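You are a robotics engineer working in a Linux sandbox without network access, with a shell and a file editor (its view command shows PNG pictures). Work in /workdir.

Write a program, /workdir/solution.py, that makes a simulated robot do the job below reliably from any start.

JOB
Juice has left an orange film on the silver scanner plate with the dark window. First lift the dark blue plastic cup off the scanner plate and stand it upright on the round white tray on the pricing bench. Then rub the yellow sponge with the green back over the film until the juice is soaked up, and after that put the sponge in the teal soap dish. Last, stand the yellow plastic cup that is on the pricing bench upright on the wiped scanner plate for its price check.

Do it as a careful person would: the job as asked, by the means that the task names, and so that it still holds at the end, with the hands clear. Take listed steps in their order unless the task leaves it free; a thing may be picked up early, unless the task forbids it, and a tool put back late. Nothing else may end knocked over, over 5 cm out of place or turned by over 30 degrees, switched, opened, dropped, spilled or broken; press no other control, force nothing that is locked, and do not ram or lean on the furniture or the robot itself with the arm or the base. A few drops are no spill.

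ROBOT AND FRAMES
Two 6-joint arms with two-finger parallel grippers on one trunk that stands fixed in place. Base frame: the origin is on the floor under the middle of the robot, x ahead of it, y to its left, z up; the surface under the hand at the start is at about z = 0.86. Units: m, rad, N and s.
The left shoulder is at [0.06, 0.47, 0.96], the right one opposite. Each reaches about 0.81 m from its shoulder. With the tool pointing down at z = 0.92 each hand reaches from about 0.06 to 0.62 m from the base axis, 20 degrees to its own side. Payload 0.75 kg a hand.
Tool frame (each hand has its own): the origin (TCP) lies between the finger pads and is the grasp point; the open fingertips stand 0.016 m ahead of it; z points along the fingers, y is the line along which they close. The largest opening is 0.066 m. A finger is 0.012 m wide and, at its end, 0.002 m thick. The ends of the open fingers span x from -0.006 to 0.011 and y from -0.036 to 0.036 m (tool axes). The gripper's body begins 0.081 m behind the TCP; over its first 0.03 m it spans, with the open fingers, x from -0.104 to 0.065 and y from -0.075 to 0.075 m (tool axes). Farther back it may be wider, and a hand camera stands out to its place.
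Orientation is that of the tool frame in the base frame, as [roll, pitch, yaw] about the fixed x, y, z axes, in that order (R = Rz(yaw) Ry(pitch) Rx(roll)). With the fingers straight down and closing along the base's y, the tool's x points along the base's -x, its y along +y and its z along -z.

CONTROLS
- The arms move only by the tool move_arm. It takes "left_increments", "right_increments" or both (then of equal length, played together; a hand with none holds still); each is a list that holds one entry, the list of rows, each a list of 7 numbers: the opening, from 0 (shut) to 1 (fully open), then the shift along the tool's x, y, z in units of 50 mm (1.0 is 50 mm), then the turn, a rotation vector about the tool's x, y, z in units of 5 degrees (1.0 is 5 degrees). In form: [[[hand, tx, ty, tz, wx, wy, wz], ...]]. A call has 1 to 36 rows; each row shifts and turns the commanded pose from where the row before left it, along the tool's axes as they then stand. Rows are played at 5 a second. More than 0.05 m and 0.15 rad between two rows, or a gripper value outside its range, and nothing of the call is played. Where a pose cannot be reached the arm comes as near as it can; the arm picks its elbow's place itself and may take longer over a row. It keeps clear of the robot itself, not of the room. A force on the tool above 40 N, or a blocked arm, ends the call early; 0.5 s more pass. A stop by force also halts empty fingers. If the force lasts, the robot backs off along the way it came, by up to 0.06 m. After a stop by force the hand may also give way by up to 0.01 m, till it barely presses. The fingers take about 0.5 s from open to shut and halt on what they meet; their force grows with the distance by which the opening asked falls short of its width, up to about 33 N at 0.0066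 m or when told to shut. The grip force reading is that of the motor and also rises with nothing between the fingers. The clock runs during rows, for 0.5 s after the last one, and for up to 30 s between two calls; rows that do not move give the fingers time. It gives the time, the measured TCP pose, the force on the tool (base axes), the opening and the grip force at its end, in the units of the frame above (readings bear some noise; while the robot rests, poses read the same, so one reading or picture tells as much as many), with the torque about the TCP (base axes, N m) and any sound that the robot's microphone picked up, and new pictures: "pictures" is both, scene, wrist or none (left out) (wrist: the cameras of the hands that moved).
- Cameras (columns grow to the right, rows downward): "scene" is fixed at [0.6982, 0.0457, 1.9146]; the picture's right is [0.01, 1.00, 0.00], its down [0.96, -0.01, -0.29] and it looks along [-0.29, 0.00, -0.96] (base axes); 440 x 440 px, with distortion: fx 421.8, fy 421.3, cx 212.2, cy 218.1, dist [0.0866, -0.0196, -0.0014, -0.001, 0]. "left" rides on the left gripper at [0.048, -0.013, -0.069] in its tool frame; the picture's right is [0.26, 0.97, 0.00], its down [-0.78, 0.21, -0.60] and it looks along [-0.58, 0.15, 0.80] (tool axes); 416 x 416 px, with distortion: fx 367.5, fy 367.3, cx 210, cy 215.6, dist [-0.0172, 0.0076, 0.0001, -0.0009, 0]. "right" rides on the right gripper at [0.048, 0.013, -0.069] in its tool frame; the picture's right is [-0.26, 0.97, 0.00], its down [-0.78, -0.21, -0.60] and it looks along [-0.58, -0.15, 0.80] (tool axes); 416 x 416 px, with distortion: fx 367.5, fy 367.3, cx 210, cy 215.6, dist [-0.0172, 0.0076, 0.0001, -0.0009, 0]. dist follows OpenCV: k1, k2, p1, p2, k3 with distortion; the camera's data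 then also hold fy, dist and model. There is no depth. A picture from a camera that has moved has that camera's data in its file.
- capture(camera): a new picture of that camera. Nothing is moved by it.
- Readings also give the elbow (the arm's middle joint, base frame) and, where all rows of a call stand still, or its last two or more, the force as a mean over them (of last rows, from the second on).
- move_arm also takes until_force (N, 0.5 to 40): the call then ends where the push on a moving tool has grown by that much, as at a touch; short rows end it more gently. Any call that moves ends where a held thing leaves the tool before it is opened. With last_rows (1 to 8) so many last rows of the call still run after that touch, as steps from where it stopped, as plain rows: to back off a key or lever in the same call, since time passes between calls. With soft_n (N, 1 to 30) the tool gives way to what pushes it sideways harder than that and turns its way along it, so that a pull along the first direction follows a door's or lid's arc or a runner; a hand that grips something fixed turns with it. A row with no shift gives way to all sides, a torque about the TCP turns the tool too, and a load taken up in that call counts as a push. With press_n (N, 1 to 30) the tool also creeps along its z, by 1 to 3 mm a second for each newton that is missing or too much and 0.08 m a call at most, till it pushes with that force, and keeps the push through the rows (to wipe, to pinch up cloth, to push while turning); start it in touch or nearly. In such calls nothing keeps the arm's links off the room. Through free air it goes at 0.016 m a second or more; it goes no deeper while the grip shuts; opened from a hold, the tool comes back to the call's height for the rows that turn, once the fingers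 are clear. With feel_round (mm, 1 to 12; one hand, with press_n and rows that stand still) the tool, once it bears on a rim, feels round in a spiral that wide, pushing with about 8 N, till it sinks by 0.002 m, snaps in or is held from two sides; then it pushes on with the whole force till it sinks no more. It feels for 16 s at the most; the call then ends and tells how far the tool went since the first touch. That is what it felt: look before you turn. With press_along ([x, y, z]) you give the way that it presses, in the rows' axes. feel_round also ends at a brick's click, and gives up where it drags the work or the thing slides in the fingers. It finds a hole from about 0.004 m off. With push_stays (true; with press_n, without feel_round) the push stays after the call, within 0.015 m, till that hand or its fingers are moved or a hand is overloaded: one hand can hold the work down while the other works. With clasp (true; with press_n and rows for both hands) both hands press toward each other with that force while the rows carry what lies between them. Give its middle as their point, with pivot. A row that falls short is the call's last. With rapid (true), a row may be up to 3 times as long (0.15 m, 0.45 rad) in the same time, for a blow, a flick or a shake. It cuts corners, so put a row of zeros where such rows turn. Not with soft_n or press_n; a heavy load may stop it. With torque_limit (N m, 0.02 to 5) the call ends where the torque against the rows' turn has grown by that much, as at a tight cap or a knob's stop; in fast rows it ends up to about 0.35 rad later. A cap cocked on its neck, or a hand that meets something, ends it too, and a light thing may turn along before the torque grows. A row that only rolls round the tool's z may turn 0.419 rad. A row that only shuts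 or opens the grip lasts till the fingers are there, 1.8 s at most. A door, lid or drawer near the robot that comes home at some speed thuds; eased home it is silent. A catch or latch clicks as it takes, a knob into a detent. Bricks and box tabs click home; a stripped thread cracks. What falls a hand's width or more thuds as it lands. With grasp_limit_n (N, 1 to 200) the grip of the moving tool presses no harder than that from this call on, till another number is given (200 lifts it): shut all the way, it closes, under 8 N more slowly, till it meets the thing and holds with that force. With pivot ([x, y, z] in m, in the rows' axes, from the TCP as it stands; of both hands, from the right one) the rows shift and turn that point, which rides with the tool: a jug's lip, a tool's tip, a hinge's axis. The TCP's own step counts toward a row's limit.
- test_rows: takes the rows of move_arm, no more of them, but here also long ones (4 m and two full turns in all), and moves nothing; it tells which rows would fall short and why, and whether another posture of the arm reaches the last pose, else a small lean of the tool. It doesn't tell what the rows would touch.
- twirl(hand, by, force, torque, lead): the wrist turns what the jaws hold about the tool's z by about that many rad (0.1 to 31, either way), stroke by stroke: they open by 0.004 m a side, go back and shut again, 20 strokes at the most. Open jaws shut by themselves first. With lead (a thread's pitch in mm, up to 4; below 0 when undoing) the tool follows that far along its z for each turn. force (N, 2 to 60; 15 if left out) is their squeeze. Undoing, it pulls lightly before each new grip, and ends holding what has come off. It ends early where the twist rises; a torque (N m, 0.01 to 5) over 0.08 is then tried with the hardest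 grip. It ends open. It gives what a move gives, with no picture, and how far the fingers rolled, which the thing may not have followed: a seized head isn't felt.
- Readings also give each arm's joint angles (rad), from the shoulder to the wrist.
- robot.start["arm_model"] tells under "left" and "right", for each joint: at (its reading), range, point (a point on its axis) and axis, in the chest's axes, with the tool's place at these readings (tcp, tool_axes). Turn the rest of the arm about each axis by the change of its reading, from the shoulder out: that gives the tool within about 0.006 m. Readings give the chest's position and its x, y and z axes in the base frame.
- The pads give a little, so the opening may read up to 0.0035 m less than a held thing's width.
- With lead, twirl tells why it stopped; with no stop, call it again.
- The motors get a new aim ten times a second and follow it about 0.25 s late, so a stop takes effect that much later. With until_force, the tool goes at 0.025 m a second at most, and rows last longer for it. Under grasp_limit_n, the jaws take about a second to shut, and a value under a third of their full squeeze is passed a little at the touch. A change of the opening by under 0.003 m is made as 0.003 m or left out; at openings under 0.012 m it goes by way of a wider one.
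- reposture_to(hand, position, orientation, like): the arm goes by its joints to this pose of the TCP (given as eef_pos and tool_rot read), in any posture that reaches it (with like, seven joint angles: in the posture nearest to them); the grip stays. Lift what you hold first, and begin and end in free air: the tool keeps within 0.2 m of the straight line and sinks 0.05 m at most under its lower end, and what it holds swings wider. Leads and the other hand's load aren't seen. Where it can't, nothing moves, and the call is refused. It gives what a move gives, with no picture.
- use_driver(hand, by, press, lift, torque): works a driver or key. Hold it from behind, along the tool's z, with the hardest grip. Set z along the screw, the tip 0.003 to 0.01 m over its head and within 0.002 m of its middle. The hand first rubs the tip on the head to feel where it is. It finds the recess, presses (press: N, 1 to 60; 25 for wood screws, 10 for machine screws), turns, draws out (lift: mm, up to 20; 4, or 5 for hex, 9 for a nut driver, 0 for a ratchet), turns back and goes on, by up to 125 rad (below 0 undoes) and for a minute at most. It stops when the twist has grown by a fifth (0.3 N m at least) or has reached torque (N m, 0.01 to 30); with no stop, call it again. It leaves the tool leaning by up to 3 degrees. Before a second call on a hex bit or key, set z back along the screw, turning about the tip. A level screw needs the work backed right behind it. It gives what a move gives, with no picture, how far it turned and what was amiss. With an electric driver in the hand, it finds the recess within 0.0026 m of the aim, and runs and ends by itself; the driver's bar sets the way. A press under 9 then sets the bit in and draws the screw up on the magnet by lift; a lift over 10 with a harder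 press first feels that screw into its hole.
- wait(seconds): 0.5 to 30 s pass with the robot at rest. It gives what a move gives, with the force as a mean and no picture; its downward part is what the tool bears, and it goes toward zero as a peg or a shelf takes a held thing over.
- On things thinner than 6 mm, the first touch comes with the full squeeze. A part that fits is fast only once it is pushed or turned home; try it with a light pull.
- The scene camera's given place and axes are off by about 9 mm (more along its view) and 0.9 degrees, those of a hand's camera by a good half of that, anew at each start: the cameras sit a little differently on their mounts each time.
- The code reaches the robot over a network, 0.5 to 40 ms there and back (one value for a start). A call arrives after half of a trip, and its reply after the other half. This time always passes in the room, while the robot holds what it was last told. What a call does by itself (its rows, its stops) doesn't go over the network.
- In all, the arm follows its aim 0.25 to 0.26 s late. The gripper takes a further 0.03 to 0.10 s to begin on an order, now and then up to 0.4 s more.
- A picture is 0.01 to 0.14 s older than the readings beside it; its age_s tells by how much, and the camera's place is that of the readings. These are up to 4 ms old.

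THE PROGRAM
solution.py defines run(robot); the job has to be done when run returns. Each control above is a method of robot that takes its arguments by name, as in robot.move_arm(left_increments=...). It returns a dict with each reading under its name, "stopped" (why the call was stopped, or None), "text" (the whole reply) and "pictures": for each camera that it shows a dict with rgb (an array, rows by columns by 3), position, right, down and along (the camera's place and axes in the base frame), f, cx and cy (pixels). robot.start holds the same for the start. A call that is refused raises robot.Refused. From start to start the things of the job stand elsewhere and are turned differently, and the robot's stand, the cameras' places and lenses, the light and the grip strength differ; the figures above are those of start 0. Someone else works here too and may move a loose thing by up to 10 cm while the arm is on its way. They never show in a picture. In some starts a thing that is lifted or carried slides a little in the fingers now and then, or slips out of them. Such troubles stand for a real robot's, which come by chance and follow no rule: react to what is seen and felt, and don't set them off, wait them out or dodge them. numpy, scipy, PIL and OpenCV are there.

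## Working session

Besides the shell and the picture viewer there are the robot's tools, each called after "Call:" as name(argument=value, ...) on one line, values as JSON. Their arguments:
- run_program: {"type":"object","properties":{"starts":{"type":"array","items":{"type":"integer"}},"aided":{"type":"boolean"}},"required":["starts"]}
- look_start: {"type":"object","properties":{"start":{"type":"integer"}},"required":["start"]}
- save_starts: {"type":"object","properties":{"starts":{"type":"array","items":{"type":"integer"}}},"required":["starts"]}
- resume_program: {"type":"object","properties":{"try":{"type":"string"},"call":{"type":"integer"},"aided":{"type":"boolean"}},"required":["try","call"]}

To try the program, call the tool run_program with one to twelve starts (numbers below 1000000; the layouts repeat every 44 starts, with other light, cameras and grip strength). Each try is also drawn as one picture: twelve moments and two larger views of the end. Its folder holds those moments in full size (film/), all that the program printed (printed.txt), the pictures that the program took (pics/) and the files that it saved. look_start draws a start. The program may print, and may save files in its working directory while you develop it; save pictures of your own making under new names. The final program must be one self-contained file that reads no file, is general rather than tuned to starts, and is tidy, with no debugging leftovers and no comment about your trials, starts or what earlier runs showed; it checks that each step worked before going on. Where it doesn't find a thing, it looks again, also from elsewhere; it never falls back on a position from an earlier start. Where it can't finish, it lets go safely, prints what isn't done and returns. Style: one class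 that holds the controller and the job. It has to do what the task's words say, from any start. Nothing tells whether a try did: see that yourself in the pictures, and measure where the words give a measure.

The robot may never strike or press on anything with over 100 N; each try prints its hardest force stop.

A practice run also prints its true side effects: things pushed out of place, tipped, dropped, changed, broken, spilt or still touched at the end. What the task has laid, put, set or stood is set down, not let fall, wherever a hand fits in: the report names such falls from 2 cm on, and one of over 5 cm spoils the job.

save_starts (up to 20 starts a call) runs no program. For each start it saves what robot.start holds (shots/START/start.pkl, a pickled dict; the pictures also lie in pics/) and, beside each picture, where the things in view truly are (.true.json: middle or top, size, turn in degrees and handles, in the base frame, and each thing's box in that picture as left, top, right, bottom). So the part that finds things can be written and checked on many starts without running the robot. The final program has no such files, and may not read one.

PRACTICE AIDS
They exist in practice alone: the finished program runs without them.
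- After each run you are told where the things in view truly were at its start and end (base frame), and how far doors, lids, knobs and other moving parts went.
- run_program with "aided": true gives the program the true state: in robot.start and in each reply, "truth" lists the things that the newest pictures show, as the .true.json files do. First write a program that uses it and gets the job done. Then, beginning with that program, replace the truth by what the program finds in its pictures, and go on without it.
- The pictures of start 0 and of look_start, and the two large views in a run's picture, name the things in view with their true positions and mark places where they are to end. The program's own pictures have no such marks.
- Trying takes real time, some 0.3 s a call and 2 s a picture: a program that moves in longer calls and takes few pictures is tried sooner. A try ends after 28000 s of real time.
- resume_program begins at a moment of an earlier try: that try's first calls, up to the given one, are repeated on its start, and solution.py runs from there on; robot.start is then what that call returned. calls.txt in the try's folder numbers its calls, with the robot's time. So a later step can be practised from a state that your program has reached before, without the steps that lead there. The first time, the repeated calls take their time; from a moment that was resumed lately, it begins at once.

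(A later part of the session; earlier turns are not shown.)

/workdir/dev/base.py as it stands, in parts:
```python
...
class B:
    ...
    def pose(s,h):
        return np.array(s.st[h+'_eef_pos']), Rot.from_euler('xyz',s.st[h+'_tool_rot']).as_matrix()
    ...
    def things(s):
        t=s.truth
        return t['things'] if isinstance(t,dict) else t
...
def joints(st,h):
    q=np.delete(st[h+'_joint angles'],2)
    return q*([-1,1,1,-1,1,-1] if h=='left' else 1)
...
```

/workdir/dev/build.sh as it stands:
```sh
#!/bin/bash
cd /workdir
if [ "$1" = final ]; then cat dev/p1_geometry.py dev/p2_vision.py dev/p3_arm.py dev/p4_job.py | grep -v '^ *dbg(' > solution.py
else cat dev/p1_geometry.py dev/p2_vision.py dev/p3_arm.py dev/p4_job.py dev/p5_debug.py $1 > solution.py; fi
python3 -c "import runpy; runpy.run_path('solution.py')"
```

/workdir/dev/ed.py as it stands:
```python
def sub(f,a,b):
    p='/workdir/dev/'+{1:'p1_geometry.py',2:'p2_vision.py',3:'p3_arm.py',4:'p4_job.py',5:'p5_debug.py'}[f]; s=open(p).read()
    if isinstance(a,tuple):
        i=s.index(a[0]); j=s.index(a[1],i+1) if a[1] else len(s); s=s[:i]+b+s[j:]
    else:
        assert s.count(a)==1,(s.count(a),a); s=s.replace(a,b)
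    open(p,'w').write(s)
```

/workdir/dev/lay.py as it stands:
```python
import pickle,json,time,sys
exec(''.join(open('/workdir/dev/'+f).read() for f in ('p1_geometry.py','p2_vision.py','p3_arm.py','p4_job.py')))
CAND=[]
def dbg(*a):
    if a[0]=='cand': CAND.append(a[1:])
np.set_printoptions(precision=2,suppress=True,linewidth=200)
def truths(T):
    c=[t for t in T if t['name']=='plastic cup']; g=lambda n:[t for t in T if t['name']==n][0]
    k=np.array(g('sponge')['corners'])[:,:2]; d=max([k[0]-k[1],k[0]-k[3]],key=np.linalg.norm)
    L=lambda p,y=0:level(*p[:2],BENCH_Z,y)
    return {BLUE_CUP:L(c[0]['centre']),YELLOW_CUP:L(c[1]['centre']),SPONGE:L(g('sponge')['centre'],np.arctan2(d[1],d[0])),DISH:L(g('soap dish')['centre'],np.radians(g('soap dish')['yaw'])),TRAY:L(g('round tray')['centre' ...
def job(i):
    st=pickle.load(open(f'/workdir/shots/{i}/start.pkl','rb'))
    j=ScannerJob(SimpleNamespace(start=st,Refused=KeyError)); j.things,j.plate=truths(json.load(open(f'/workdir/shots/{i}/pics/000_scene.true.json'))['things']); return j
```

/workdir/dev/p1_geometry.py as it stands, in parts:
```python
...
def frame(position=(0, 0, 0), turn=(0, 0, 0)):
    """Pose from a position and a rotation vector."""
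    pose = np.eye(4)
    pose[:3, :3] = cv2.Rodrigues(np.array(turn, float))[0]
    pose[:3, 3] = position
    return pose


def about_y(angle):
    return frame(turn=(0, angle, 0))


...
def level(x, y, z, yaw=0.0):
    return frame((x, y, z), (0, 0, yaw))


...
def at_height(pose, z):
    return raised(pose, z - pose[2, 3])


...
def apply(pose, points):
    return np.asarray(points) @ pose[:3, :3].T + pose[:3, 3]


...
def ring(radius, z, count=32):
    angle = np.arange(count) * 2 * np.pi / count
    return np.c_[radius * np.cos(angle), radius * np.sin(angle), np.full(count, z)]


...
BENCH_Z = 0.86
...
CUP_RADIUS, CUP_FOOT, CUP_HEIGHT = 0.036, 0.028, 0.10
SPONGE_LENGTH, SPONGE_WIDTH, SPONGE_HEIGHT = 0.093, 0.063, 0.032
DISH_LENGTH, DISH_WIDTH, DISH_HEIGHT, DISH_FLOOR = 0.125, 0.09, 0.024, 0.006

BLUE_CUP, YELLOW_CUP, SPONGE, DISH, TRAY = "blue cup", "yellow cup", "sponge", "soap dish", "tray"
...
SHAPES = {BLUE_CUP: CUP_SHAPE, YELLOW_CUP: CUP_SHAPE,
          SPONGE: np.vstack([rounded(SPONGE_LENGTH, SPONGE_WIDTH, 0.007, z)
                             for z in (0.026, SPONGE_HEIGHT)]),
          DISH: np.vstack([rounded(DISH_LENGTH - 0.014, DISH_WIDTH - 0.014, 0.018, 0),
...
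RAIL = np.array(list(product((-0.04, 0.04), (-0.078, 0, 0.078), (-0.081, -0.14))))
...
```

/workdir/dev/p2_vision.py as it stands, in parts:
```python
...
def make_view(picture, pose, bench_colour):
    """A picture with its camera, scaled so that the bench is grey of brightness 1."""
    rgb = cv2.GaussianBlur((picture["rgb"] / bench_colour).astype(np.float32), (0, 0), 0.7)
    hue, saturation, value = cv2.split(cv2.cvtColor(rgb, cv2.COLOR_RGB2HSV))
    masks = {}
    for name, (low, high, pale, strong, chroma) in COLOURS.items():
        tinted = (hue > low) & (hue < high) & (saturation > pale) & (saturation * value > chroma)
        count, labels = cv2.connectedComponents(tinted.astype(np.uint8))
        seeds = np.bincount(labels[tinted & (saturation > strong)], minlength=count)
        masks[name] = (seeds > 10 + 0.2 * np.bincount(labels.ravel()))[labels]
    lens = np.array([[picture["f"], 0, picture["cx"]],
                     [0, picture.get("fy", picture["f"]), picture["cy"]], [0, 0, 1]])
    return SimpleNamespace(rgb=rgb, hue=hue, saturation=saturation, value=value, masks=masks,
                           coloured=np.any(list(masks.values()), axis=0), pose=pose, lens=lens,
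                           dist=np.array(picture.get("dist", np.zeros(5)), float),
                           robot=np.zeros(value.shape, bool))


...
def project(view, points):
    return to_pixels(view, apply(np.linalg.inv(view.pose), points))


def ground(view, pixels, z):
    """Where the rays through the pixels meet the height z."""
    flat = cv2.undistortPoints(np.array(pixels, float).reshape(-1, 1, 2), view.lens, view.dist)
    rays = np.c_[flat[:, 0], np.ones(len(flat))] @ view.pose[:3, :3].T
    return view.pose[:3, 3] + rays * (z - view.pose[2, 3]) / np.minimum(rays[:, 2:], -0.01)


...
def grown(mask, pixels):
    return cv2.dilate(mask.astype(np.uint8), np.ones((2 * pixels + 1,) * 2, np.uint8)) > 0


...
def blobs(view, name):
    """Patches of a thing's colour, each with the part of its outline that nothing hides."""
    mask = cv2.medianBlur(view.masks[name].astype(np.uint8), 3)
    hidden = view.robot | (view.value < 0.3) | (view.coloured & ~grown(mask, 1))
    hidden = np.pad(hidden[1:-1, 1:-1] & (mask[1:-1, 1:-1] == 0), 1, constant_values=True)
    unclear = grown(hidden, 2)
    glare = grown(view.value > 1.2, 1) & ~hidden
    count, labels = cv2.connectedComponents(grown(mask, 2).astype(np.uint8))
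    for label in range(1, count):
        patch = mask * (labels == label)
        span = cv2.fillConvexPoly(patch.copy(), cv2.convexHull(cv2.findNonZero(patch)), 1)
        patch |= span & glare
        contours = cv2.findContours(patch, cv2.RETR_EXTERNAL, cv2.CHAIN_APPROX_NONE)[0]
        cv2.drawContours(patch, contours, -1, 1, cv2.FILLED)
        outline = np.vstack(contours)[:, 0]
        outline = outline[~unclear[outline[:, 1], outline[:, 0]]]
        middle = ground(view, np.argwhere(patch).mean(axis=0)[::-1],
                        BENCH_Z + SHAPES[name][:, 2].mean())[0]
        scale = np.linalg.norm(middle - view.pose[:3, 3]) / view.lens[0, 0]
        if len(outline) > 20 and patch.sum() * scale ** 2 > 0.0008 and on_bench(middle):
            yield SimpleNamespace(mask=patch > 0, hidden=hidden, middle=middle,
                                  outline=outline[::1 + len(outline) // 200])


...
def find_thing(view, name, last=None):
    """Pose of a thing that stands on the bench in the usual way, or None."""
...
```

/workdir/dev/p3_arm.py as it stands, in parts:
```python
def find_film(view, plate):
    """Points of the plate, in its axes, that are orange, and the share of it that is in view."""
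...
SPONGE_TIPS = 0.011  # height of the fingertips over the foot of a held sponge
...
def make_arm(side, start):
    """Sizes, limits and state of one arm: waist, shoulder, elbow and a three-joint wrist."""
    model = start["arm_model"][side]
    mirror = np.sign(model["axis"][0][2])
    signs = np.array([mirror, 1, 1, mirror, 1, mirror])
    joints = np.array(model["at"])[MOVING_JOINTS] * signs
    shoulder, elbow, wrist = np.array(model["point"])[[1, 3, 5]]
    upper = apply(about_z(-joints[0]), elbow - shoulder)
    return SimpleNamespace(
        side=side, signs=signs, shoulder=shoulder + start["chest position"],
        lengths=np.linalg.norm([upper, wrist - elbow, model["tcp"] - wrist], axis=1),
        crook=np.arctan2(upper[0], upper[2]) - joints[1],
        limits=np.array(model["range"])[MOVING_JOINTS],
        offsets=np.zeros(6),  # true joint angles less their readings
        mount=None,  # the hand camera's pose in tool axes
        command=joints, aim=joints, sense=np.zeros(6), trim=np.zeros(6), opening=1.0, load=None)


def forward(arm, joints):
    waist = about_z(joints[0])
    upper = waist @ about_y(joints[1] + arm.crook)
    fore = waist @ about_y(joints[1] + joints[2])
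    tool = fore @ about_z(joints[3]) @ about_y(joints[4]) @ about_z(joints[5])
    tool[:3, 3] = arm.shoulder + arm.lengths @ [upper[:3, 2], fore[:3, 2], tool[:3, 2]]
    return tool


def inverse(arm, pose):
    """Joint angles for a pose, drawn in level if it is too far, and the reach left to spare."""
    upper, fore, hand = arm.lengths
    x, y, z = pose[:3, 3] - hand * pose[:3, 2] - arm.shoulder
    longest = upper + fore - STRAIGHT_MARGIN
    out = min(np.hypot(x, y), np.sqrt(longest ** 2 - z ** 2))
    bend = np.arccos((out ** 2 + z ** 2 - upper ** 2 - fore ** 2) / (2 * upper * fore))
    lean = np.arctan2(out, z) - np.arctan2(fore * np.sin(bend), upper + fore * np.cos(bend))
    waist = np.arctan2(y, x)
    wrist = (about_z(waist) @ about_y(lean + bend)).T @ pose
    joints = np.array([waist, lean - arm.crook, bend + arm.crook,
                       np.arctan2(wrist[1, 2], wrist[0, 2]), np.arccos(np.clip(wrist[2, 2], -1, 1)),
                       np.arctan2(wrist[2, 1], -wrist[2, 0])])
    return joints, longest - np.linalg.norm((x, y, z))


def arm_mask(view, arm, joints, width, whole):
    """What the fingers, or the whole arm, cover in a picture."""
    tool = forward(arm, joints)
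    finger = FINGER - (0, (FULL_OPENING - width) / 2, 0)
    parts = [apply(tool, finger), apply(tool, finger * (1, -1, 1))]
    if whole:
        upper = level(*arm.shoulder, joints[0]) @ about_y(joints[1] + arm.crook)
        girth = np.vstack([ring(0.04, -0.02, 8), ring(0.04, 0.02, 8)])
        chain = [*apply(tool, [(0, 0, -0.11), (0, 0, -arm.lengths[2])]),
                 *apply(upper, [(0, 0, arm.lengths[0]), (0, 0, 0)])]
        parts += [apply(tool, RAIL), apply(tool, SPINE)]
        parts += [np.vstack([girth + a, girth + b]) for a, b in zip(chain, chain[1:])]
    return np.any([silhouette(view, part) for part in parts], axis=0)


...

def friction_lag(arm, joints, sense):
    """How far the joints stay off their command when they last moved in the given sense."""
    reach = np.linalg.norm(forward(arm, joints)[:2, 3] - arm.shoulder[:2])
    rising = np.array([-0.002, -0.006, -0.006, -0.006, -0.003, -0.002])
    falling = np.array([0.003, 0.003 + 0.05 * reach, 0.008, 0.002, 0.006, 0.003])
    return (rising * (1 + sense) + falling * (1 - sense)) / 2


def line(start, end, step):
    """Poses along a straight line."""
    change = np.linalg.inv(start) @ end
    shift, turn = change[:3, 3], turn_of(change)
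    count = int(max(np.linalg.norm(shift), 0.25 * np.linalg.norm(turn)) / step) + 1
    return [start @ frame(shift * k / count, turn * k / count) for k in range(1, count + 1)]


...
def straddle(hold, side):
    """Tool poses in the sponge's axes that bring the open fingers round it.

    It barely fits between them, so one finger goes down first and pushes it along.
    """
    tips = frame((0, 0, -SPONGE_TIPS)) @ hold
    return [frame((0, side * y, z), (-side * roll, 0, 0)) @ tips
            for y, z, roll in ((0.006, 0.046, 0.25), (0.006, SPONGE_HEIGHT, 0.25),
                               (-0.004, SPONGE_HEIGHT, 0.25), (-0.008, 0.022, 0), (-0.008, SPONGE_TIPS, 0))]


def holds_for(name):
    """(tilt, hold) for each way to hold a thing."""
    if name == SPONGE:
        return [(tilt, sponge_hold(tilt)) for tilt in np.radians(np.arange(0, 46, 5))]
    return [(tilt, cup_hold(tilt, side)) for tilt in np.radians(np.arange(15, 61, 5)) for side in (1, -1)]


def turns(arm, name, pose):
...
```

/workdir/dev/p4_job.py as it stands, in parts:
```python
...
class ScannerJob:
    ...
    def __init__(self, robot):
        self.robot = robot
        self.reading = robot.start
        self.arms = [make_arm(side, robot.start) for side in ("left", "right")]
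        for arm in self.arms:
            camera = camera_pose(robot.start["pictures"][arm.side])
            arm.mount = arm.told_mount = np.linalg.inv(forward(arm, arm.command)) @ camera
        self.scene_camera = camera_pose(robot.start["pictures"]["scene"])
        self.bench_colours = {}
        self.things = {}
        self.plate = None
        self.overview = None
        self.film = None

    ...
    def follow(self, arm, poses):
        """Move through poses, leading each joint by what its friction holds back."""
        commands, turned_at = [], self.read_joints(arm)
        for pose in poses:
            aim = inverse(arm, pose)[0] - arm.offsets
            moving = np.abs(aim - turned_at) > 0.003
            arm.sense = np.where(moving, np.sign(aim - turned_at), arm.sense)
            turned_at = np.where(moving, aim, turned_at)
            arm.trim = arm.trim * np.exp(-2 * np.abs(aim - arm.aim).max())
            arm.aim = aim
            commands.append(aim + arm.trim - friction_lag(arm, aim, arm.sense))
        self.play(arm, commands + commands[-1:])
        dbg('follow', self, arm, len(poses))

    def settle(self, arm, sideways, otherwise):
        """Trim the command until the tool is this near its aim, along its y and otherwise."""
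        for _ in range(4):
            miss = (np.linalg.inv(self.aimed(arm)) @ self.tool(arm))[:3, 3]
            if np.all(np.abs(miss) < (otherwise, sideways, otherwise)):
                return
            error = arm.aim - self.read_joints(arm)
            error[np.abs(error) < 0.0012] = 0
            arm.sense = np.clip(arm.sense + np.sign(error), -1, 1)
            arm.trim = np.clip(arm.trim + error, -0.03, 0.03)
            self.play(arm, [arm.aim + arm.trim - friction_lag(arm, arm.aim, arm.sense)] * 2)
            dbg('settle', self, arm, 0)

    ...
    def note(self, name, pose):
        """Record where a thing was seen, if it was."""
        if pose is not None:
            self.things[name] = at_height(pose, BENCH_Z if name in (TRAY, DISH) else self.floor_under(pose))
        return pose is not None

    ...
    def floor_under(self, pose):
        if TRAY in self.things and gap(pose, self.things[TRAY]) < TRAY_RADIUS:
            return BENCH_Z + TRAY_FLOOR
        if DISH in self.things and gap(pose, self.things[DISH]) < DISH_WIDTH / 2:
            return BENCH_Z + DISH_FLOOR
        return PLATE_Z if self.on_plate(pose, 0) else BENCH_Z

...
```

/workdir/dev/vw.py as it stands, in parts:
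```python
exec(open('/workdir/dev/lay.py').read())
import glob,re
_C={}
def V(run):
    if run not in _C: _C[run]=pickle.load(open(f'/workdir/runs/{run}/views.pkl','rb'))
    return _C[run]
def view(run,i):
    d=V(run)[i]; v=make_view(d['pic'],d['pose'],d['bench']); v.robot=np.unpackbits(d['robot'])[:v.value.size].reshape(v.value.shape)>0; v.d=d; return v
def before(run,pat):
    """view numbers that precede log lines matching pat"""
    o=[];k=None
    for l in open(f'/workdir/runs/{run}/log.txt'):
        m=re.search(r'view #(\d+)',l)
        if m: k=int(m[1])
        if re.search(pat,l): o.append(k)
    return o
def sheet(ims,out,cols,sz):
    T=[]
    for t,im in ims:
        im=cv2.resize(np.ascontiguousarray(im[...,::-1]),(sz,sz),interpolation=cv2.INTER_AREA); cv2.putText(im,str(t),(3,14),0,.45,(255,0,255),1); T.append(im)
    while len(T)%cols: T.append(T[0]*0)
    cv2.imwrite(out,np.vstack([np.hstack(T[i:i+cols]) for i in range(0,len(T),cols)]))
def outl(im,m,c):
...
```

```bash
cd /workdir; python3 - <<'E'
exec(open('dev/ed.py').read())
sub(1,"0.093, 0.063, 0.032","0.095, 0.065, 0.032")
sub(1,"for z in (0.026, SPONGE_HEIGHT)]","for z in (0.026, SPONGE_HEIGHT - 0.002)]")
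sub(1,"SPONGE_WIDTH, 0.007, z)","SPONGE_WIDTH, 0.008, z)")
sub(1,"0.125, 0.09, 0.024, 0.006","0.125, 0.09, 0.024, 0.012")
sub(3,("def forward(","def inverse("),'''def links(arm, joints):
    """Poses of the waist, the elbow, the wrist and the tool."""
    upper, fore, hand = arm.lengths
    waist = level(*arm.shoulder, joints[0])
    elbow = waist @ about_y(joints[1] + arm.crook) @ frame((0, 0, upper), (0, joints[2] - arm.crook, 0))
    wrist = elbow @ level(0, 0, fore, joints[3])
    return waist, elbow, wrist, wrist @ about_y(joints[4]) @ level(0, 0, hand, joints[5])


def forward(arm, joints):
    return links(arm, joints)[-1]


''')
sub(3,'''    tool = forward(arm, joints)
    finger =''','''    *chain, tool = links(arm, joints)
    finger =''')
sub(3,("        upper = level(*arm.shoulder, joints[0]) @ about_y(joints[1] + arm.crook)\n        girth","        parts += [apply(tool, RAIL)"),'''        girth = np.vstack([ring(0.04, -0.02, 8), ring(0.04, 0.02, 8)])
        chain = [link[:3, 3] for link in chain] + [apply(tool, (0, 0, -0.11))]
''')
sub(3,("def friction_lag(","def line("),'''def joint_lag(arm, joints, sense):
    """How far weight and friction keep the joints off their command after a move in this sense."""
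    waist, elbow, wrist, tool = links(arm, joints)
    hand = apply(tool, (0.01, 0, -0.12))
    lever = (hand + wrist[:3, 3] / 2 + elbow[:3, 3] - 2.5 * arm.shoulder) @ waist[:3, 0]
    _, pitch, roll = np.cross(hand - wrist[:3, 3], (0, 0, -1)) @ wrist[:3, :3]
    sag = np.array([0, 3.5 + 25 * lever, 7.9, 140 * roll, 140 * pitch - 1.5, 0])
    friction = np.array([2.6, 5 + 17 * lever, 7.5, 2.7, 3.3, 2.7])
    return (sag - friction * sense) / 1000


''')
sub(3,"    return SimpleNamespace(\n        side=side","    arm = SimpleNamespace(\n        side=side")
sub(3,"        command=joints, aim=joints, sense=np.zeros(6), trim=np.zeros(6), opening=1.0, load=None)\n","""        aim=joints, sense=np.zeros(6), trim=np.zeros(6), opening=1.0, load=None)
    arm.command = joints - joint_lag(arm, joints, arm.sense)
    return arm
""")
sub(3,("            for y, z, roll in","def holds_for"),'''            for y, z, roll in ((0.0055, 0.05, 0.33), (0.0055, 0.033, 0.33), (-0.003, 0.033, 0.33),
                               (-0.008, 0.022, 0), (-0.008, SPONGE_TIPS, 0))]


''')
p='dev/p4_job.py'; s=open(p).read().replace('friction_lag','joint_lag').replace("np.linalg.inv(forward(arm, arm.command)) @ camera","np.linalg.inv(self.tool(arm)) @ camera"); open(p,'w').write(s)
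sub(4,'''            error[np.abs(error) < 0.0012] = 0
            arm.sense = np.clip(arm.sense + np.sign(error), -1, 1)
            arm.trim = np.clip(arm.trim + error, -0.03, 0.03)
''','''            error[np.abs(error) < 0.0015] = 0
            short = error * arm.sense > 0
            arm.sense = np.where(short | (error == 0), arm.sense, 0.9 * np.sign(error))
            arm.trim = np.clip(arm.trim + error * short, -0.03, 0.03)
''')
sub(2,("    count, labels = cv2.connectedComponents(grown(mask, 2)","        middle = ground("),'''    joined = grown(mask, 2) | (hidden & grown(mask, 15) & (name == DISH))
    count, labels = cv2.connectedComponents(joined.astype(np.uint8))
    for label in np.unique(labels[mask > 0]):
        patch = mask * (labels == label)
        span = cv2.fillConvexPoly(patch.copy(), cv2.convexHull(cv2.findNonZero(patch)), 1)
        patch |= span & glare
        contours = cv2.findContours(patch, cv2.RETR_EXTERNAL, cv2.CHAIN_APPROX_NONE)[0]
        cv2.drawContours(patch, contours, -1, 1, cv2.FILLED)
        patch |= span & hidden
        outline = np.vstack(contours)[:, 0]
        outline = outline[(grown(span == 0, 3) & ~unclear)[outline[:, 1], outline[:, 0]]]
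''')
sub(4,'''            self.things[name] = at_height(pose, BENCH_Z if name in (TRAY, DISH) else self.floor_under(pose))
''','''            rise = (BENCH_Z if name in (TRAY, DISH) else self.floor_under(pose)) - pose[2, 3]
            ray = self.scene_camera[:3, 3] - pose[:3, 3]
            self.things[name] = frame(ray * rise / ray[2]) @ pose
''')
E
cat > /tmp/r.py <<'E'
exec(open('dev/vw.py').read())
last=[None]
def dbg(*a): last[0]=a
ims=[]
for r in('008_start1','008_start3','008_start5','006_start0'):
  for i in [k for k in before(r,'find soap')][-2:]+[before(r,'find soap')[0]]:
    v=view(r,i); o=f'{r} {i}'
    for n in(DISH,SPONGE):
        find_thing(v,n,v.d['things'].get(n)); T=[t for t in v.d['truth'] if t['name']==n][0]
        o+=f' {max(last[0][2],default=0)} '+(str(((last[0][3][:2,3]-T["centre"][:2])*1e3).round()) if last[0][3] is not None else '')
    print(o)
    if i>20:
      x,y=project(v,np.array(T['centre'])).astype(int); im=cv2.resize(v.d['pic']['rgb'][y-40:y+40,x-40:x+40],(240,240)); ims.append((i,outl(im,cv2.resize(v.masks[DISH][y-40:y+40,x-40:x+40].astype(np.uint8),(240,240),interpolation=0),(255,0,0))))
f=before('008_start6',' film ')[0]
for i in(f-1,f):
    v=view('008_start6',i); P=v.d['plate']; x,y=np.mgrid[-.14:.14:.001,-.14:.14:.001]
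    px=project(v,apply(P,np.stack([x,y,0*x],-1))).astype(np.float32)
    im=cv2.remap(v.d['pic']['rgb'],px[...,0],px[...,1],1); c=find_film(v,P)[0]; m=np.zeros(x.shape,bool); m[tuple(((c[:,:2]+.14)*1000).astype(int).T)]=1
    ims.append((i,outl(im,grown(m,2),(0,255,0))))
sheet(ims,'/tmp/a7.png',5,240)
E
python3 /tmp/r.py
```

```text
008_start1 34 0.92 [-5.  1.] 0.22 [ 110. -659.]
008_start1 37 0.75 [-5. -1.] 0.21 [ 109. -659.]
008_start1 10 0.97 [-5. -1.] 0.91 [-6. -3.]
008_start3 35 0.88 [-2.  0.] 0.23 [ 165. -871.]
008_start3 38 0.67 [-1.  1.] 0.91 [-5.  4.]
008_start3 11 0.97 [ 0. -1.] 0.91 [-3. -2.]
008_start5 47 0.95 [ 1. -3.] 0.93 [-22.   3.]
008_start5 51 0.77 [-0. -2.] 0.93 [-7. -3.]
008_start5 11 0.95 [ 1. -3.] 0.9 [ 0. -2.]
006_start0 21 0.93 [2. 3.] 0.9 [1. 3.]
006_start0 43 0.79 [3. 2.] 0.22 [ 179. -620.]
006_start0 11 0.94 [2. 2.] 0.88 [1. 3.]
```

View /tmp/a7.png

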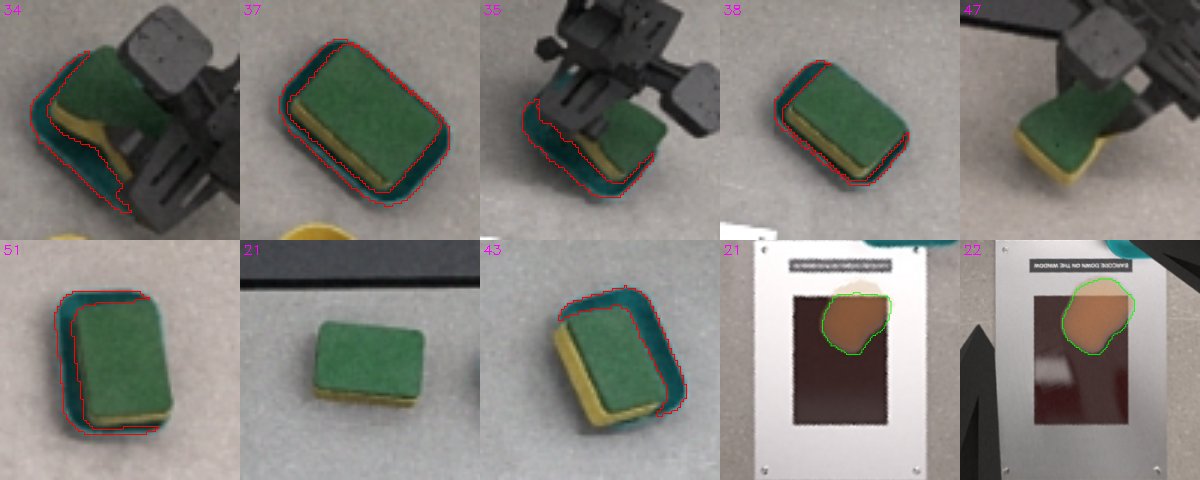

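```bash
cd /workdir; python3 - <<'E'
exec(open('dev/ed.py').read())
sub(2,'''    hidden = view.robot | (view.value < 0.3) | (view.coloured & ~grown(mask, 1))
''','''    if name == SPONGE:
        hidden = view.robot | view.masks[BLUE_CUP]
    else:
        hidden = view.robot | (view.value < 0.3) | (view.coloured & ~grown(mask, 1))
''')
sub(2,"        patch |= span & hidden\n","")
sub(2,"        patch |= span & glare\n","        patch |= span & (glare | unclear)\n")
sub(2,"grown(span == 0, 3)","grown(span == 0, 2)")
E
python3 /tmp/r.py; cat > dev/sum.py <<'E'
import sys,glob,re
for d in sorted(glob.glob(f'/workdir/runs/{sys.argv[1]}_*'),key=lambda d:int(d.split('start')[1])):
    L=open(d+'/log.txt').read().split('\n'); o=[]
    for i,l in enumerate(L):
        w=l.split(' ',3)
        if len(w)<3: continue
        if w[2]=='TROUBLE': o.append(f'{w[0]}:'+re.sub(r'stopped in row \d+ \(\w+ hand\): |; the commanded.*','',w[3])[:60])
        elif w[2]=='TEXT' and 'stopped in' not in l: o.append(f'{w[0]}:'+w[3][:50])
        elif w[2]=='film': o.append('film'+w[3].split(']')[0]+']')
        elif w[2]=='DONE': o.append('DONE')
        elif w[2]=='NOTE': o.append(f'{w[0]}:'+w[3])
    print(d.split('start')[1],'|',' ; '.join(o))
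E
dev/build.sh
```

```text
008_start1 34 0.99 [-5.  1.] 0.22 [ 110. -659.]
008_start1 37 0.96 [-4. -1.] 0.86 [-8. -1.]
008_start1 10 0.97 [-5. -1.] 0.91 [-6. -3.]
008_start3 35 0.97 [-2.  0.] 0.25 [ 134. -871.]
008_start3 38 0.92 [-0.  0.] 0.83 [-4.  5.]
008_start3 11 0.97 [ 0. -1.] 0.91 [-3. -2.]
008_start5 47 0.95 [ 1. -3.] 0.94 [-22.   3.]
008_start5 51 0.89 [ 0. -2.] 0.81 [-1. -3.]
008_start5 11 0.95 [ 1. -3.] 0.9 [ 0. -2.]
006_start0 21 0.93 [2. 3.] 0.9 [1. 3.]
006_start0 43 0.86 [3. 2.] 0.53 [-5. 13.]
006_start0 11 0.94 [2. 2.] 0.88 [1. 3.]
```

Call:
run_program(starts=[0,4,6,7,8,9,10,11], aided=true)

```text
start 0: the program ran to its end; ended at 272 s after 112 calls; force stops 0; side effects: soap dish was pushed out of place; soap dish is still touched; sponge is still touched; picture: runs/010_start0/film.png
truly, at the start (base frame, m): plastic cup middle [0.564, 0.103, 0.912], turned -119.0 degrees; round tray middle [0.331, -0.19, 0.876], turned -7.0 degrees; sponge middle [0.283, 0.178, 0.876]; soap dish middle [0.316, 0.335, 0.872], turned -158.0 degrees; plastic cup middle [0.583, 0.353, 0.91], turned 96.0 degrees; scanner plate top [0.66, 0.15, 0.862], turned -90.0 degrees
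truly, at the end (base frame, m): plastic cup middle [0.341, -0.171, 0.913], turned -101.0 degrees; round tray middle [0.331, -0.19, 0.876], turned -7.0 degrees; sponge middle [0.226, 0.67, 1.07]; soap dish middle [0.22, 0.663, 1.056], turned -128.0 degrees; plastic cup middle [0.583, 0.353, 0.91], turned 96.0 degrees; scanner plate top [0.66, 0.15, 0.862], turned -90.0 degrees; tea towel middle [0.593, -0.7, 0.863], its own corners [[0.473, -0.863, 0.861], [0.478, -0.861, 0.863], [0.477, -0.854, 0.864], [0.478, -0.85, 0.866]], 27% lying open
truly, parts that move: barcode scanner trigger turns from 0 (shut) to 12 (open) degrees: -0 at the start, -0 to -0 on the way, -0 at the end; price checker switch turns from -12 (shut) to 12 (open) degrees: 12 at the start, 12 to 12 on the way, 12 at the end; print key slides from 0 (shut) to 3 (open) mm: -0 at the start, -0 to -0 on the way, -0 at the end; printer lid turns from 0 (shut) to 95 (open) degrees: -0 at the start, -0 to -0 on the way, -0 at the end; clear key slides from 0 (shut) to 3 (open) mm: -0 at the start, -0 to -0 on the way, -0 at the end
Not done: the sponge is not in the soap dish; the yellow cup is not on the plate

start 4: the program ran to its end; ended at 328 s after 139 calls; force stops 0; side effects: none; picture: runs/010_start4/film.png
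truly, at the start (base frame, m): plastic cup middle [0.56, 0.04, 0.912], turned -90.0 degrees; round tray middle [0.417, -0.165, 0.876], turned -104.0 degrees; sponge middle [0.327, 0.06, 0.876]; soap dish middle [0.309, 0.21, 0.872], turned 77.0 degrees; plastic cup middle [0.433, 0.289, 0.91], turned -6.0 degrees; scanner plate top [0.66, 0.1, 0.862], turned -90.0 degrees
truly, at the end (base frame, m): plastic cup middle [0.41, -0.147, 0.913], turned -139.0 degrees; round tray middle [0.417, -0.165, 0.876], turned -104.0 degrees; sponge middle [0.31, 0.212, 0.891]; soap dish middle [0.309, 0.209, 0.872], turned 77.0 degrees; plastic cup middle [0.653, 0.108, 0.912], turned -40.0 degrees; scanner plate top [0.66, 0.1, 0.862], turned -90.0 degrees; tea towel middle [0.593, -0.75, 0.863], its own corners [[0.473, -0.913, 0.861], [0.478, -0.911, 0.863], [0.477, -0.904, 0.864], [0.478, -0.9, 0.866]], 27% lying open; promotion sticker middle [0.538, -0.465, 0.861], turned -94.0 degrees
truly, parts that move: barcode scanner trigger turns from 0 (shut) to 12 (open) degrees: -0 at the start, -0 to -0 on the way, -0 at the end; price checker switch turns from -12 (shut) to 12 (open) degrees: 12 at the start, 12 to 12 on the way, 12 at the end; print key slides from 0 (shut) to 3 (open) mm: -0 at the start, -0 to -0 on the way, -0 at the end; printer lid turns from 0 (shut) to 95 (open) degrees: -0 at the start, -0 to -0 on the way, -0 at the end; clear key slides from 0 (shut) to 3 (open) mm: -0 at the start, -0 to -0 on the way, -0 at the end

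start 6: the program ran to its end; ended at 399 s after 146 calls; force stops 0; side effects: none; picture: runs/010_start6/film.png
truly, at the start (base frame, m): plastic cup middle [0.577, -0.113, 0.912], turned 67.0 degrees; round tray middle [0.393, -0.357, 0.876], turned 91.0 degrees; sponge middle [0.366, -0.021, 0.876]; soap dish middle [0.484, 0.028, 0.873], turned -89.0 degrees; plastic cup middle [0.532, 0.213, 0.91], turned 99.0 degrees; scanner plate top [0.66, -0.05, 0.862], turned -90.0 degrees; promotion sticker middle [0.538, -0.615, 0.861], turned -94.0 degrees; backing card middle [0.54, -0.58, 0.86], turned -94.0 degrees; promotion sticker middle [0.542, -0.545, 0.861], turned -94.0 degrees; tea towel middle [0.593, -0.9, 0.863], its own corners [[0.473, -1.063, 0.861], [0.478, -1.061, 0.863], [0.477, -1.054, 0.864], [0.478, -1.05, 0.866]], 27% lying open
truly, at the end (base frame, m): plastic cup middle [0.398, -0.368, 0.913], turned -59.0 degrees; round tray middle [0.393, -0.357, 0.876], turned 91.0 degrees; sponge middle [0.481, 0.031, 0.891]; soap dish middle [0.48, 0.031, 0.872], turned -89.0 degrees; plastic cup middle [0.532, 0.213, 0.91], turned 99.0 degrees; scanner plate top [0.66, -0.05, 0.862], turned -90.0 degrees; promotion sticker middle [0.538, -0.615, 0.861], turned -94.0 degrees; barcode scanner middle [0.94, 0.125, 0.956], turned -90.0 degrees; backing card middle [0.54, -0.58, 0.86], turned -94.0 degrees; woven tray middle [0.685, 0.605, 0.9], turned -92.0 degrees; woven tray middle [0.685, 0.605, 0.896], turned -92.0 degrees; woven tray middle [0.685, 0.605, 0.891], turned -92.0 degrees; glass storage jar middle [0.955, 0.3, 0.942], turned -80.0 degrees; promotion sticker middle [0.542, -0.545, 0.861], turned -94.0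 degrees
truly, parts that move: print key slides from 0 (shut) to 3 (open) mm: -0 at the start, -0 to -0 on the way, -0 at the end; printer lid turns from 0 (shut) to 95 (open) degrees: -0 at the start, -0 to -0 on the way, -0 at the end; clear key slides from 0 (shut) to 3 (open) mm: -0 at the start, -0 to -0 on the way, -0 at the end; price checker switch turns from -12 (shut) to 12 (open) degrees: 12 at the start, 12 to 12 on the way, 12 at the end; barcode scanner trigger turns from 0 (shut) to 12 (open) degrees: -0 at the start, -0 to -0 on the way, -0 at the end
Not done: the yellow cup is not on the plate

start 7: the program ran to its end; ended at 135 s after 49 calls; force stops 0; side effects: cup was dragged, not carried; picture: runs/010_start7/film.png
truly, at the start (base frame, m): plastic cup middle [0.56, 0.004, 0.912], turned 169.0 degrees; round tray middle [0.506, -0.232, 0.876], turned 160.0 degrees; sponge middle [0.355, 0.098, 0.876]; soap dish middle [0.353, 0.318, 0.872], turned 113.0 degrees; plastic cup middle [0.534, 0.311, 0.91], turned -51.0 degrees; scanner plate top [0.66, 0.05, 0.862], turned -90.0 degrees
truly, at the end (base frame, m): plastic cup middle [0.63, 0.007, 0.912], turned 174.0 degrees; round tray middle [0.506, -0.232, 0.876], turned 160.0 degrees; sponge middle [0.355, 0.098, 0.876]; soap dish middle [0.353, 0.318, 0.872], turned 113.0 degrees; plastic cup middle [0.534, 0.311, 0.91], turned -51.0 degrees; scanner plate top [0.66, 0.05, 0.862], turned -90.0 degrees; promotion sticker middle [0.537, -0.515, 0.861], turned -94.0 degrees; backing card middle [0.54, -0.48, 0.86], turned -94.0 degrees; tea towel middle [0.593, -0.8, 0.863], its own corners [[0.473, -0.963, 0.861], [0.478, -0.961, 0.863], [0.477, -0.955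, 0.864], [0.477, -0.95, 0.866]], 27% lying open; promotion sticker middle [0.542, -0.445, 0.861], turned -94.0 degrees
truly, parts that move: print key slides from 0 (shut) to 3 (open) mm: -0 at the start, -0 to -0 on the way, -0 at the end; printer lid turns from 0 (shut) to 95 (open) degrees: -0 at the start, -0 to -0 on the way, -0 at the end; clear key slides from 0 (shut) to 3 (open) mm: -0 at the start, -0 to -0 on the way, -0 at the end; price checker switch turns from -12 (shut) to 12 (open) degrees: 12 at the start, 12 to 12 on the way, 12 at the end
Not done: the blue cup is not on the tray; the juice is not wiped up; the sponge is not in the soap dish; the yellow cup is not on the plate

start 8: the program ran to its end; ended at 319 s after 136 calls; force stops 0; side effects: none; picture: runs/010_start8/film.png
truly, at the start (base frame, m): plastic cup middle [0.566, 0.101, 0.912], turned -61.0 degrees; round tray middle [0.326, -0.251, 0.876], turned -106.0 degrees; sponge middle [0.249, 0.064, 0.876]; soap dish middle [0.332, 0.287, 0.872], turned 63.0 degrees; plastic cup middle [0.558, 0.318, 0.91], turned -134.0 degrees; scanner plate top [0.66, 0.15, 0.862], turned -90.0 degrees
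truly, at the end (base frame, m): plastic cup middle [0.314, -0.21, 0.913], turned -142.0 degrees; round tray middle [0.326, -0.251, 0.876], turned -107.0 degrees; sponge middle [0.332, 0.284, 0.89]; soap dish middle [0.334, 0.286, 0.872], turned 63.0 degrees; plastic cup middle [0.657, 0.148, 0.912], turned -123.0 degrees; scanner plate top [0.66, 0.15, 0.862], turned -90.0 degrees; tea towel middle [0.593, -0.7, 0.863], its own corners [[0.473, -0.863, 0.861], [0.478, -0.861, 0.863], [0.477, -0.854, 0.864], [0.478, -0.85, 0.866]], 27% lying open
truly, parts that move: price checker switch turns from -12 (shut) to 12 (open) degrees: 12 at the start, 12 to 12 on the way, 12 at the end; print key slides from 0 (shut) to 3 (open) mm: -0 at the start, -0 to -0 on the way, -0 at the end; printer lid turns from 0 (shut) to 95 (open) degrees: -0 at the start, -0 to -0 on the way, -0 at the end; barcode scanner trigger turns from 0 (shut) to 12 (open) degrees: -0 at the start, -0 to -0 on the way, -0 at the end; clear key slides from 0 (shut) to 3 (open) mm: -0 at the start, -0 to -0 on the way, -0 at the end

start 9: the program ran to its end; ended at 305 s after 132 calls; force stops 0; side effects: none; picture: runs/010_start9/film.png
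truly, at the start (base frame, m): plastic cup middle [0.56, 0.09, 0.912], turned -90.0 degrees; round tray middle [0.472, -0.128, 0.876], turned -162.0 degrees; sponge middle [0.265, 0.119, 0.876]; soap dish middle [0.363, 0.278, 0.872], turned -81.0 degrees; plastic cup middle [0.577, 0.352, 0.91], turned 0.0 degrees; scanner plate top [0.66, 0.15, 0.862], turned -90.0 degrees
truly, at the end (base frame, m): plastic cup middle [0.462, -0.112, 0.913], turned -140.0 degrees; round tray middle [0.473, -0.129, 0.876], turned -162.0 degrees; sponge middle [0.363, 0.281, 0.891]; soap dish middle [0.363, 0.279, 0.872], turned -81.0 degrees; plastic cup middle [0.659, 0.146, 0.912], turned 8.0 degrees; scanner plate top [0.66, 0.15, 0.862], turned -90.0 degrees; tea towel middle [0.593, -0.7, 0.863], its own corners [[0.473, -0.863, 0.861], [0.478, -0.861, 0.863], [0.477, -0.855, 0.864], [0.477, -0.85, 0.866]], 27% lying open
truly, parts that move: barcode scanner trigger turns from 0 (shut) to 12 (open) degrees: -0 at the start, -0 to -0 on the way, -0 at the end; price checker switch turns from -12 (shut) to 12 (open) degrees: 12 at the start, 12 to 12 on the way, 12 at the end; print key slides from 0 (shut) to 3 (open) mm: -0 at the start, -0 to -0 on the way, -0 at the end; printer lid turns from 0 (shut) to 95 (open) degrees: -0 at the start, -0 to -0 on the way, -0 at the end; clear key slides from 0 (shut) to 3 (open) mm: -0 at the start, -0 to -0 on the way, -0 at the end

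start 10: the program ran to its end; ended at 311 s after 137 calls; force stops 0; side effects: none; picture: runs/010_start10/film.png
truly, at the start (base frame, m): plastic cup middle [0.623, 0.084, 0.912], turned 13.0 degrees; round tray middle [0.417, -0.162, 0.876], turned 4.0 degrees; sponge middle [0.401, 0.131, 0.876]; soap dish middle [0.382, 0.288, 0.872], turned 131.0 degrees; plastic cup middle [0.652, 0.372, 0.91], turned 61.0 degrees; scanner plate top [0.71, 0.15, 0.862], turned -90.0 degrees
truly, at the end (base frame, m): plastic cup middle [0.4, -0.145, 0.913], turned 8.0 degrees; round tray middle [0.417, -0.162, 0.876], turned 4.0 degrees; sponge middle [0.387, 0.29, 0.891]; soap dish middle [0.385, 0.292, 0.872], turned 131.0 degrees; plastic cup middle [0.696, 0.149, 0.912], turned 4.0 degrees; scanner plate top [0.71, 0.15, 0.862], turned -90.0 degrees
truly, parts that move: print key slides from 0 (shut) to 3 (open) mm: -0 at the start, -0 to -0 on the way, -0 at the end; printer lid turns from 0 (shut) to 95 (open) degrees: -0 at the start, -0 to -0 on the way, -0 at the end; barcode scanner trigger turns from 0 (shut) to 12 (open) degrees: -0 at the start, -0 to -0 on the way, -0 at the end; price checker switch turns from -12 (shut) to 12 (open) degrees: 12 at the start, 12 to 12 on the way, 12 at the end; clear key slides from 0 (shut) to 3 (open) mm: -0 at the start, -0 to -0 on the way, -0 at the end

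start 11: the program ran to its end; ended at 274 s after 112 calls; force stops 0; side effects: sponge is still touched; picture: runs/010_start11/film.png
truly, at the start (base frame, m): plastic cup middle [0.566, 0.094, 0.912], turned -149.0 degrees; round tray middle [0.335, -0.173, 0.876], turned -76.0 degrees; sponge middle [0.275, 0.092, 0.876]; soap dish middle [0.402, 0.419, 0.872], turned -78.0 degrees; plastic cup middle [0.602, 0.294, 0.91], turned -6.0 degrees; scanner plate top [0.66, 0.15, 0.862], turned -90.0 degrees
truly, at the end (base frame, m): plastic cup middle [0.323, -0.169, 0.913], turned -159.0 degrees; round tray middle [0.335, -0.174, 0.876], turned -76.0 degrees; sponge middle [0.228, 0.675, 1.063]; soap dish middle [0.404, 0.42, 0.872], turned -79.0 degrees; plastic cup middle [0.603, 0.295, 0.91], turned -7.0 degrees; scanner plate top [0.66, 0.15, 0.862], turned -90.0 degrees; tea towel middle [0.593, -0.7, 0.863], its own corners [[0.473, -0.863, 0.861], [0.478, -0.861, 0.863], [0.477, -0.855, 0.864], [0.477, -0.85, 0.866]], 27% lying open
truly, parts that move: barcode scanner trigger turns from 0 (shut) to 12 (open) degrees: -0 at the start, -0 to -0 on the way, -0 at the end; price checker switch turns from -12 (shut) to 12 (open) degrees: 12 at the start, 12 to 12 on the way, 12 at the end; print key slides from 0 (shut) to 3 (open) mm: -0 at the start, -0 to -0 on the way, -0 at the end; printer lid turns from 0 (shut) to 95 (open) degrees: -0 at the start, -0 to -0 on the way, -0 at the end; clear key slides from 0 (shut) to 3 (open) mm: -0 at the start, -0 to -0 on the way, -0 at the end
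Not done: the sponge is not in the soap dish; the yellow cup is not on the plate
```

```bash
cd /workdir; python3 dev/sum.py 010
```

```text
0 | film[562 881] ; film[0 0 0] ; 112:the sponge was not found
4 | film[121 775] ; film[0 0 0] ; DONE
6 | 34:the blue cup is no longer where it was ; film[669 782] ; film[0 0 0] ; 118:the yellow cup is no longer where it was ; 125:the yellow cup is no longer where it was ; 132:the yellow cup is no longer where it was ; 139:the yellow cup is no longer where it was ; 146:the yellow cup is no longer where it was
7 | 38:the blue cup is no longer where it was ; 42:no hand can take the blue cup ; 43:no hand can take the blue cup ; 44:no hand can take the blue cup ; 45:no hand can take the blue cup ; 46:no hand can take the blue cup ; 47:no hand can take the blue cup ; 48:no hand can take the blue cup ; 49:no hand can take the blue cup
8 | film[601 774] ; film[0 0 0] ; DONE
9 | film[586 755] ; film[0 0 0] ; DONE
10 | film[540 775] ; film[0 0 0] ; DONE
11 | film[888 895] ; film[0 0 0] ; 112:the sponge was not found
```

```bash
cd /workdir; for s in 0 11 9; do n=$(grep -n 'open l 1.0' runs/010_start$s/log.txt | head -1| cut -d: -f1); sed -n "$((n-5)),$((n+2))p" runs/010_start$s/log.txt | grep -v look | cut -c1-100; echo; done; awk '$1>=116 && $1<=118' runs/010_start6/log.txt | cut -c1-100; python3 - <<'E'
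exec(open('dev/vw.py').read())
ims=[]
for s in(0,11,9,8):
    r=f'010_start{s}'; i=before(r,'open l 1.0')[0]
    for k in(i,i+1): ims.append((f'{s}:{k}',V(r)[k]['pic']['rgb']))
    print([t['corners'] for t in V(r)[i+1]['truth'] if t['name']=='sponge'])
i=before('010_start6','yellow cup is no l')[0]; v=view('010_start6',i); ims.append((i,outl(v.d['pic']['rgb'],v.masks[YELLOW_CUP],(255,0,0))))
ims.append((0,V('010_start6')[i-1]['pic']['rgb']))
sheet(ims,'/tmp/a8.png',5,280)
E
```

```text
102 256s follow l 9 (319 338 898 y22) e[3.0 -1.5 0.9] r0.5 F[1 -2 9] w48.5/5
103 257s follow l 1 (320 337 893 y22) e[3.7 -2.0 2.4] r0.7 F[2 -1 11] w48.8/6
104 258s follow l 1 (321 337 890 y22) e[4.5 -3.1 4.8] r1.0 F[-2 -1 17] w49.0/7
105 258s view #36 left sp(320 336 885 top905)
107 260s open l 1.0 (323 338 890 y22) e[2.1 0.6 0.3] r0.3 F[-8 6 2] w63.5/0
108 262s follow l 7 (323 337 940 y21) e[1.7 -0.2 -4.6] r0.7 F[2 -1 -14] w63.7/0
109 262s view #37 left sp(319 334 939 top958) so(316 334 922 t1)

102 259s follow l 9 (401 431 900 y-78) e[-1.1 -0.0 3.6] r0.5 F[2 1 9] w45.5/6
103 260s follow l 2 (402 430 895 y-78) e[-0.4 0.5 4.4] r0.6 F[1 0 12] w45.8/6
104 261s follow l 1 (403 430 893 y-78) e[0.5 2.0 7.7] r1.1 F[1 1 18] w45.8/7
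105 261s view #36 left sp(404 426 885 top906)
107 263s open l 1.0 (403 430 894 y-78) e[-0.5 -0.5 1.8] r0.2 F[2 1 -2] w65.5/0
108 265s follow l 7 (400 431 947 y-78) e[-1.8 -3.3 -1.0] r0.3 F[-1 -1 -10] w65.8/0
109 265s view #37 left sp(402 422 940 top963) so(404 420 872 t0)

100 248s follow l 9 (364 284 897 y-80) e[0.1 0.5 0.5] r0.3 F[3 0 9] w46.7/6
101 250s follow l 2 (365 283 893 y-80) e[1.1 1.3 1.9] r0.5 F[0 0 13] w47.0/6
102 250s follow l 1 (366 282 890 y-80) e[1.8 1.9 5.2] r1.0 F[0 1 17] w47.3/7
103 250s view #36 left sp(363 281 885 top902)
105 253s open l 1.0 (366 282 891 y-80) e[0.8 0.3 0.6] r0.5 F[5 -1 2] w65.8/0
106 255s follow l 7 (366 283 942 y-80) e[-1.0 0.5 -2.7] r0.5 F[1 -1 -10] w66.0/0
107 255s view #37 left sp(363 281 891 top912) so(363 279 872 t0)

117 313s follow l 43 (567 250 1030 y-89) e[0.6 -0.2 -1.5] r0.3 F[6 1 7] w66.0/0
118 313s view #41 left 
118 313s find yellow cup [] None
118 313s TROUBLE the yellow cup is no longer where it was
[[[0.37, 0.321, 0.943], [0.35, 0.377, 0.942], [0.266, 0.347, 0.949], [0.286, 0.29, 0.95]]]
[[[0.441, 0.383, 0.928], [0.426, 0.472, 0.936], [0.364, 0.46, 0.952], [0.379, 0.372, 0.945]]]
[[[0.401, 0.241, 0.897], [0.383, 0.332, 0.883], [0.325, 0.321, 0.885], [0.342, 0.23, 0.898]]]
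[[[0.385, 0.3, 0.895], [0.334, 0.339, 0.881], [0.279, 0.268, 0.886], [0.33, 0.23, 0.9]]]
```

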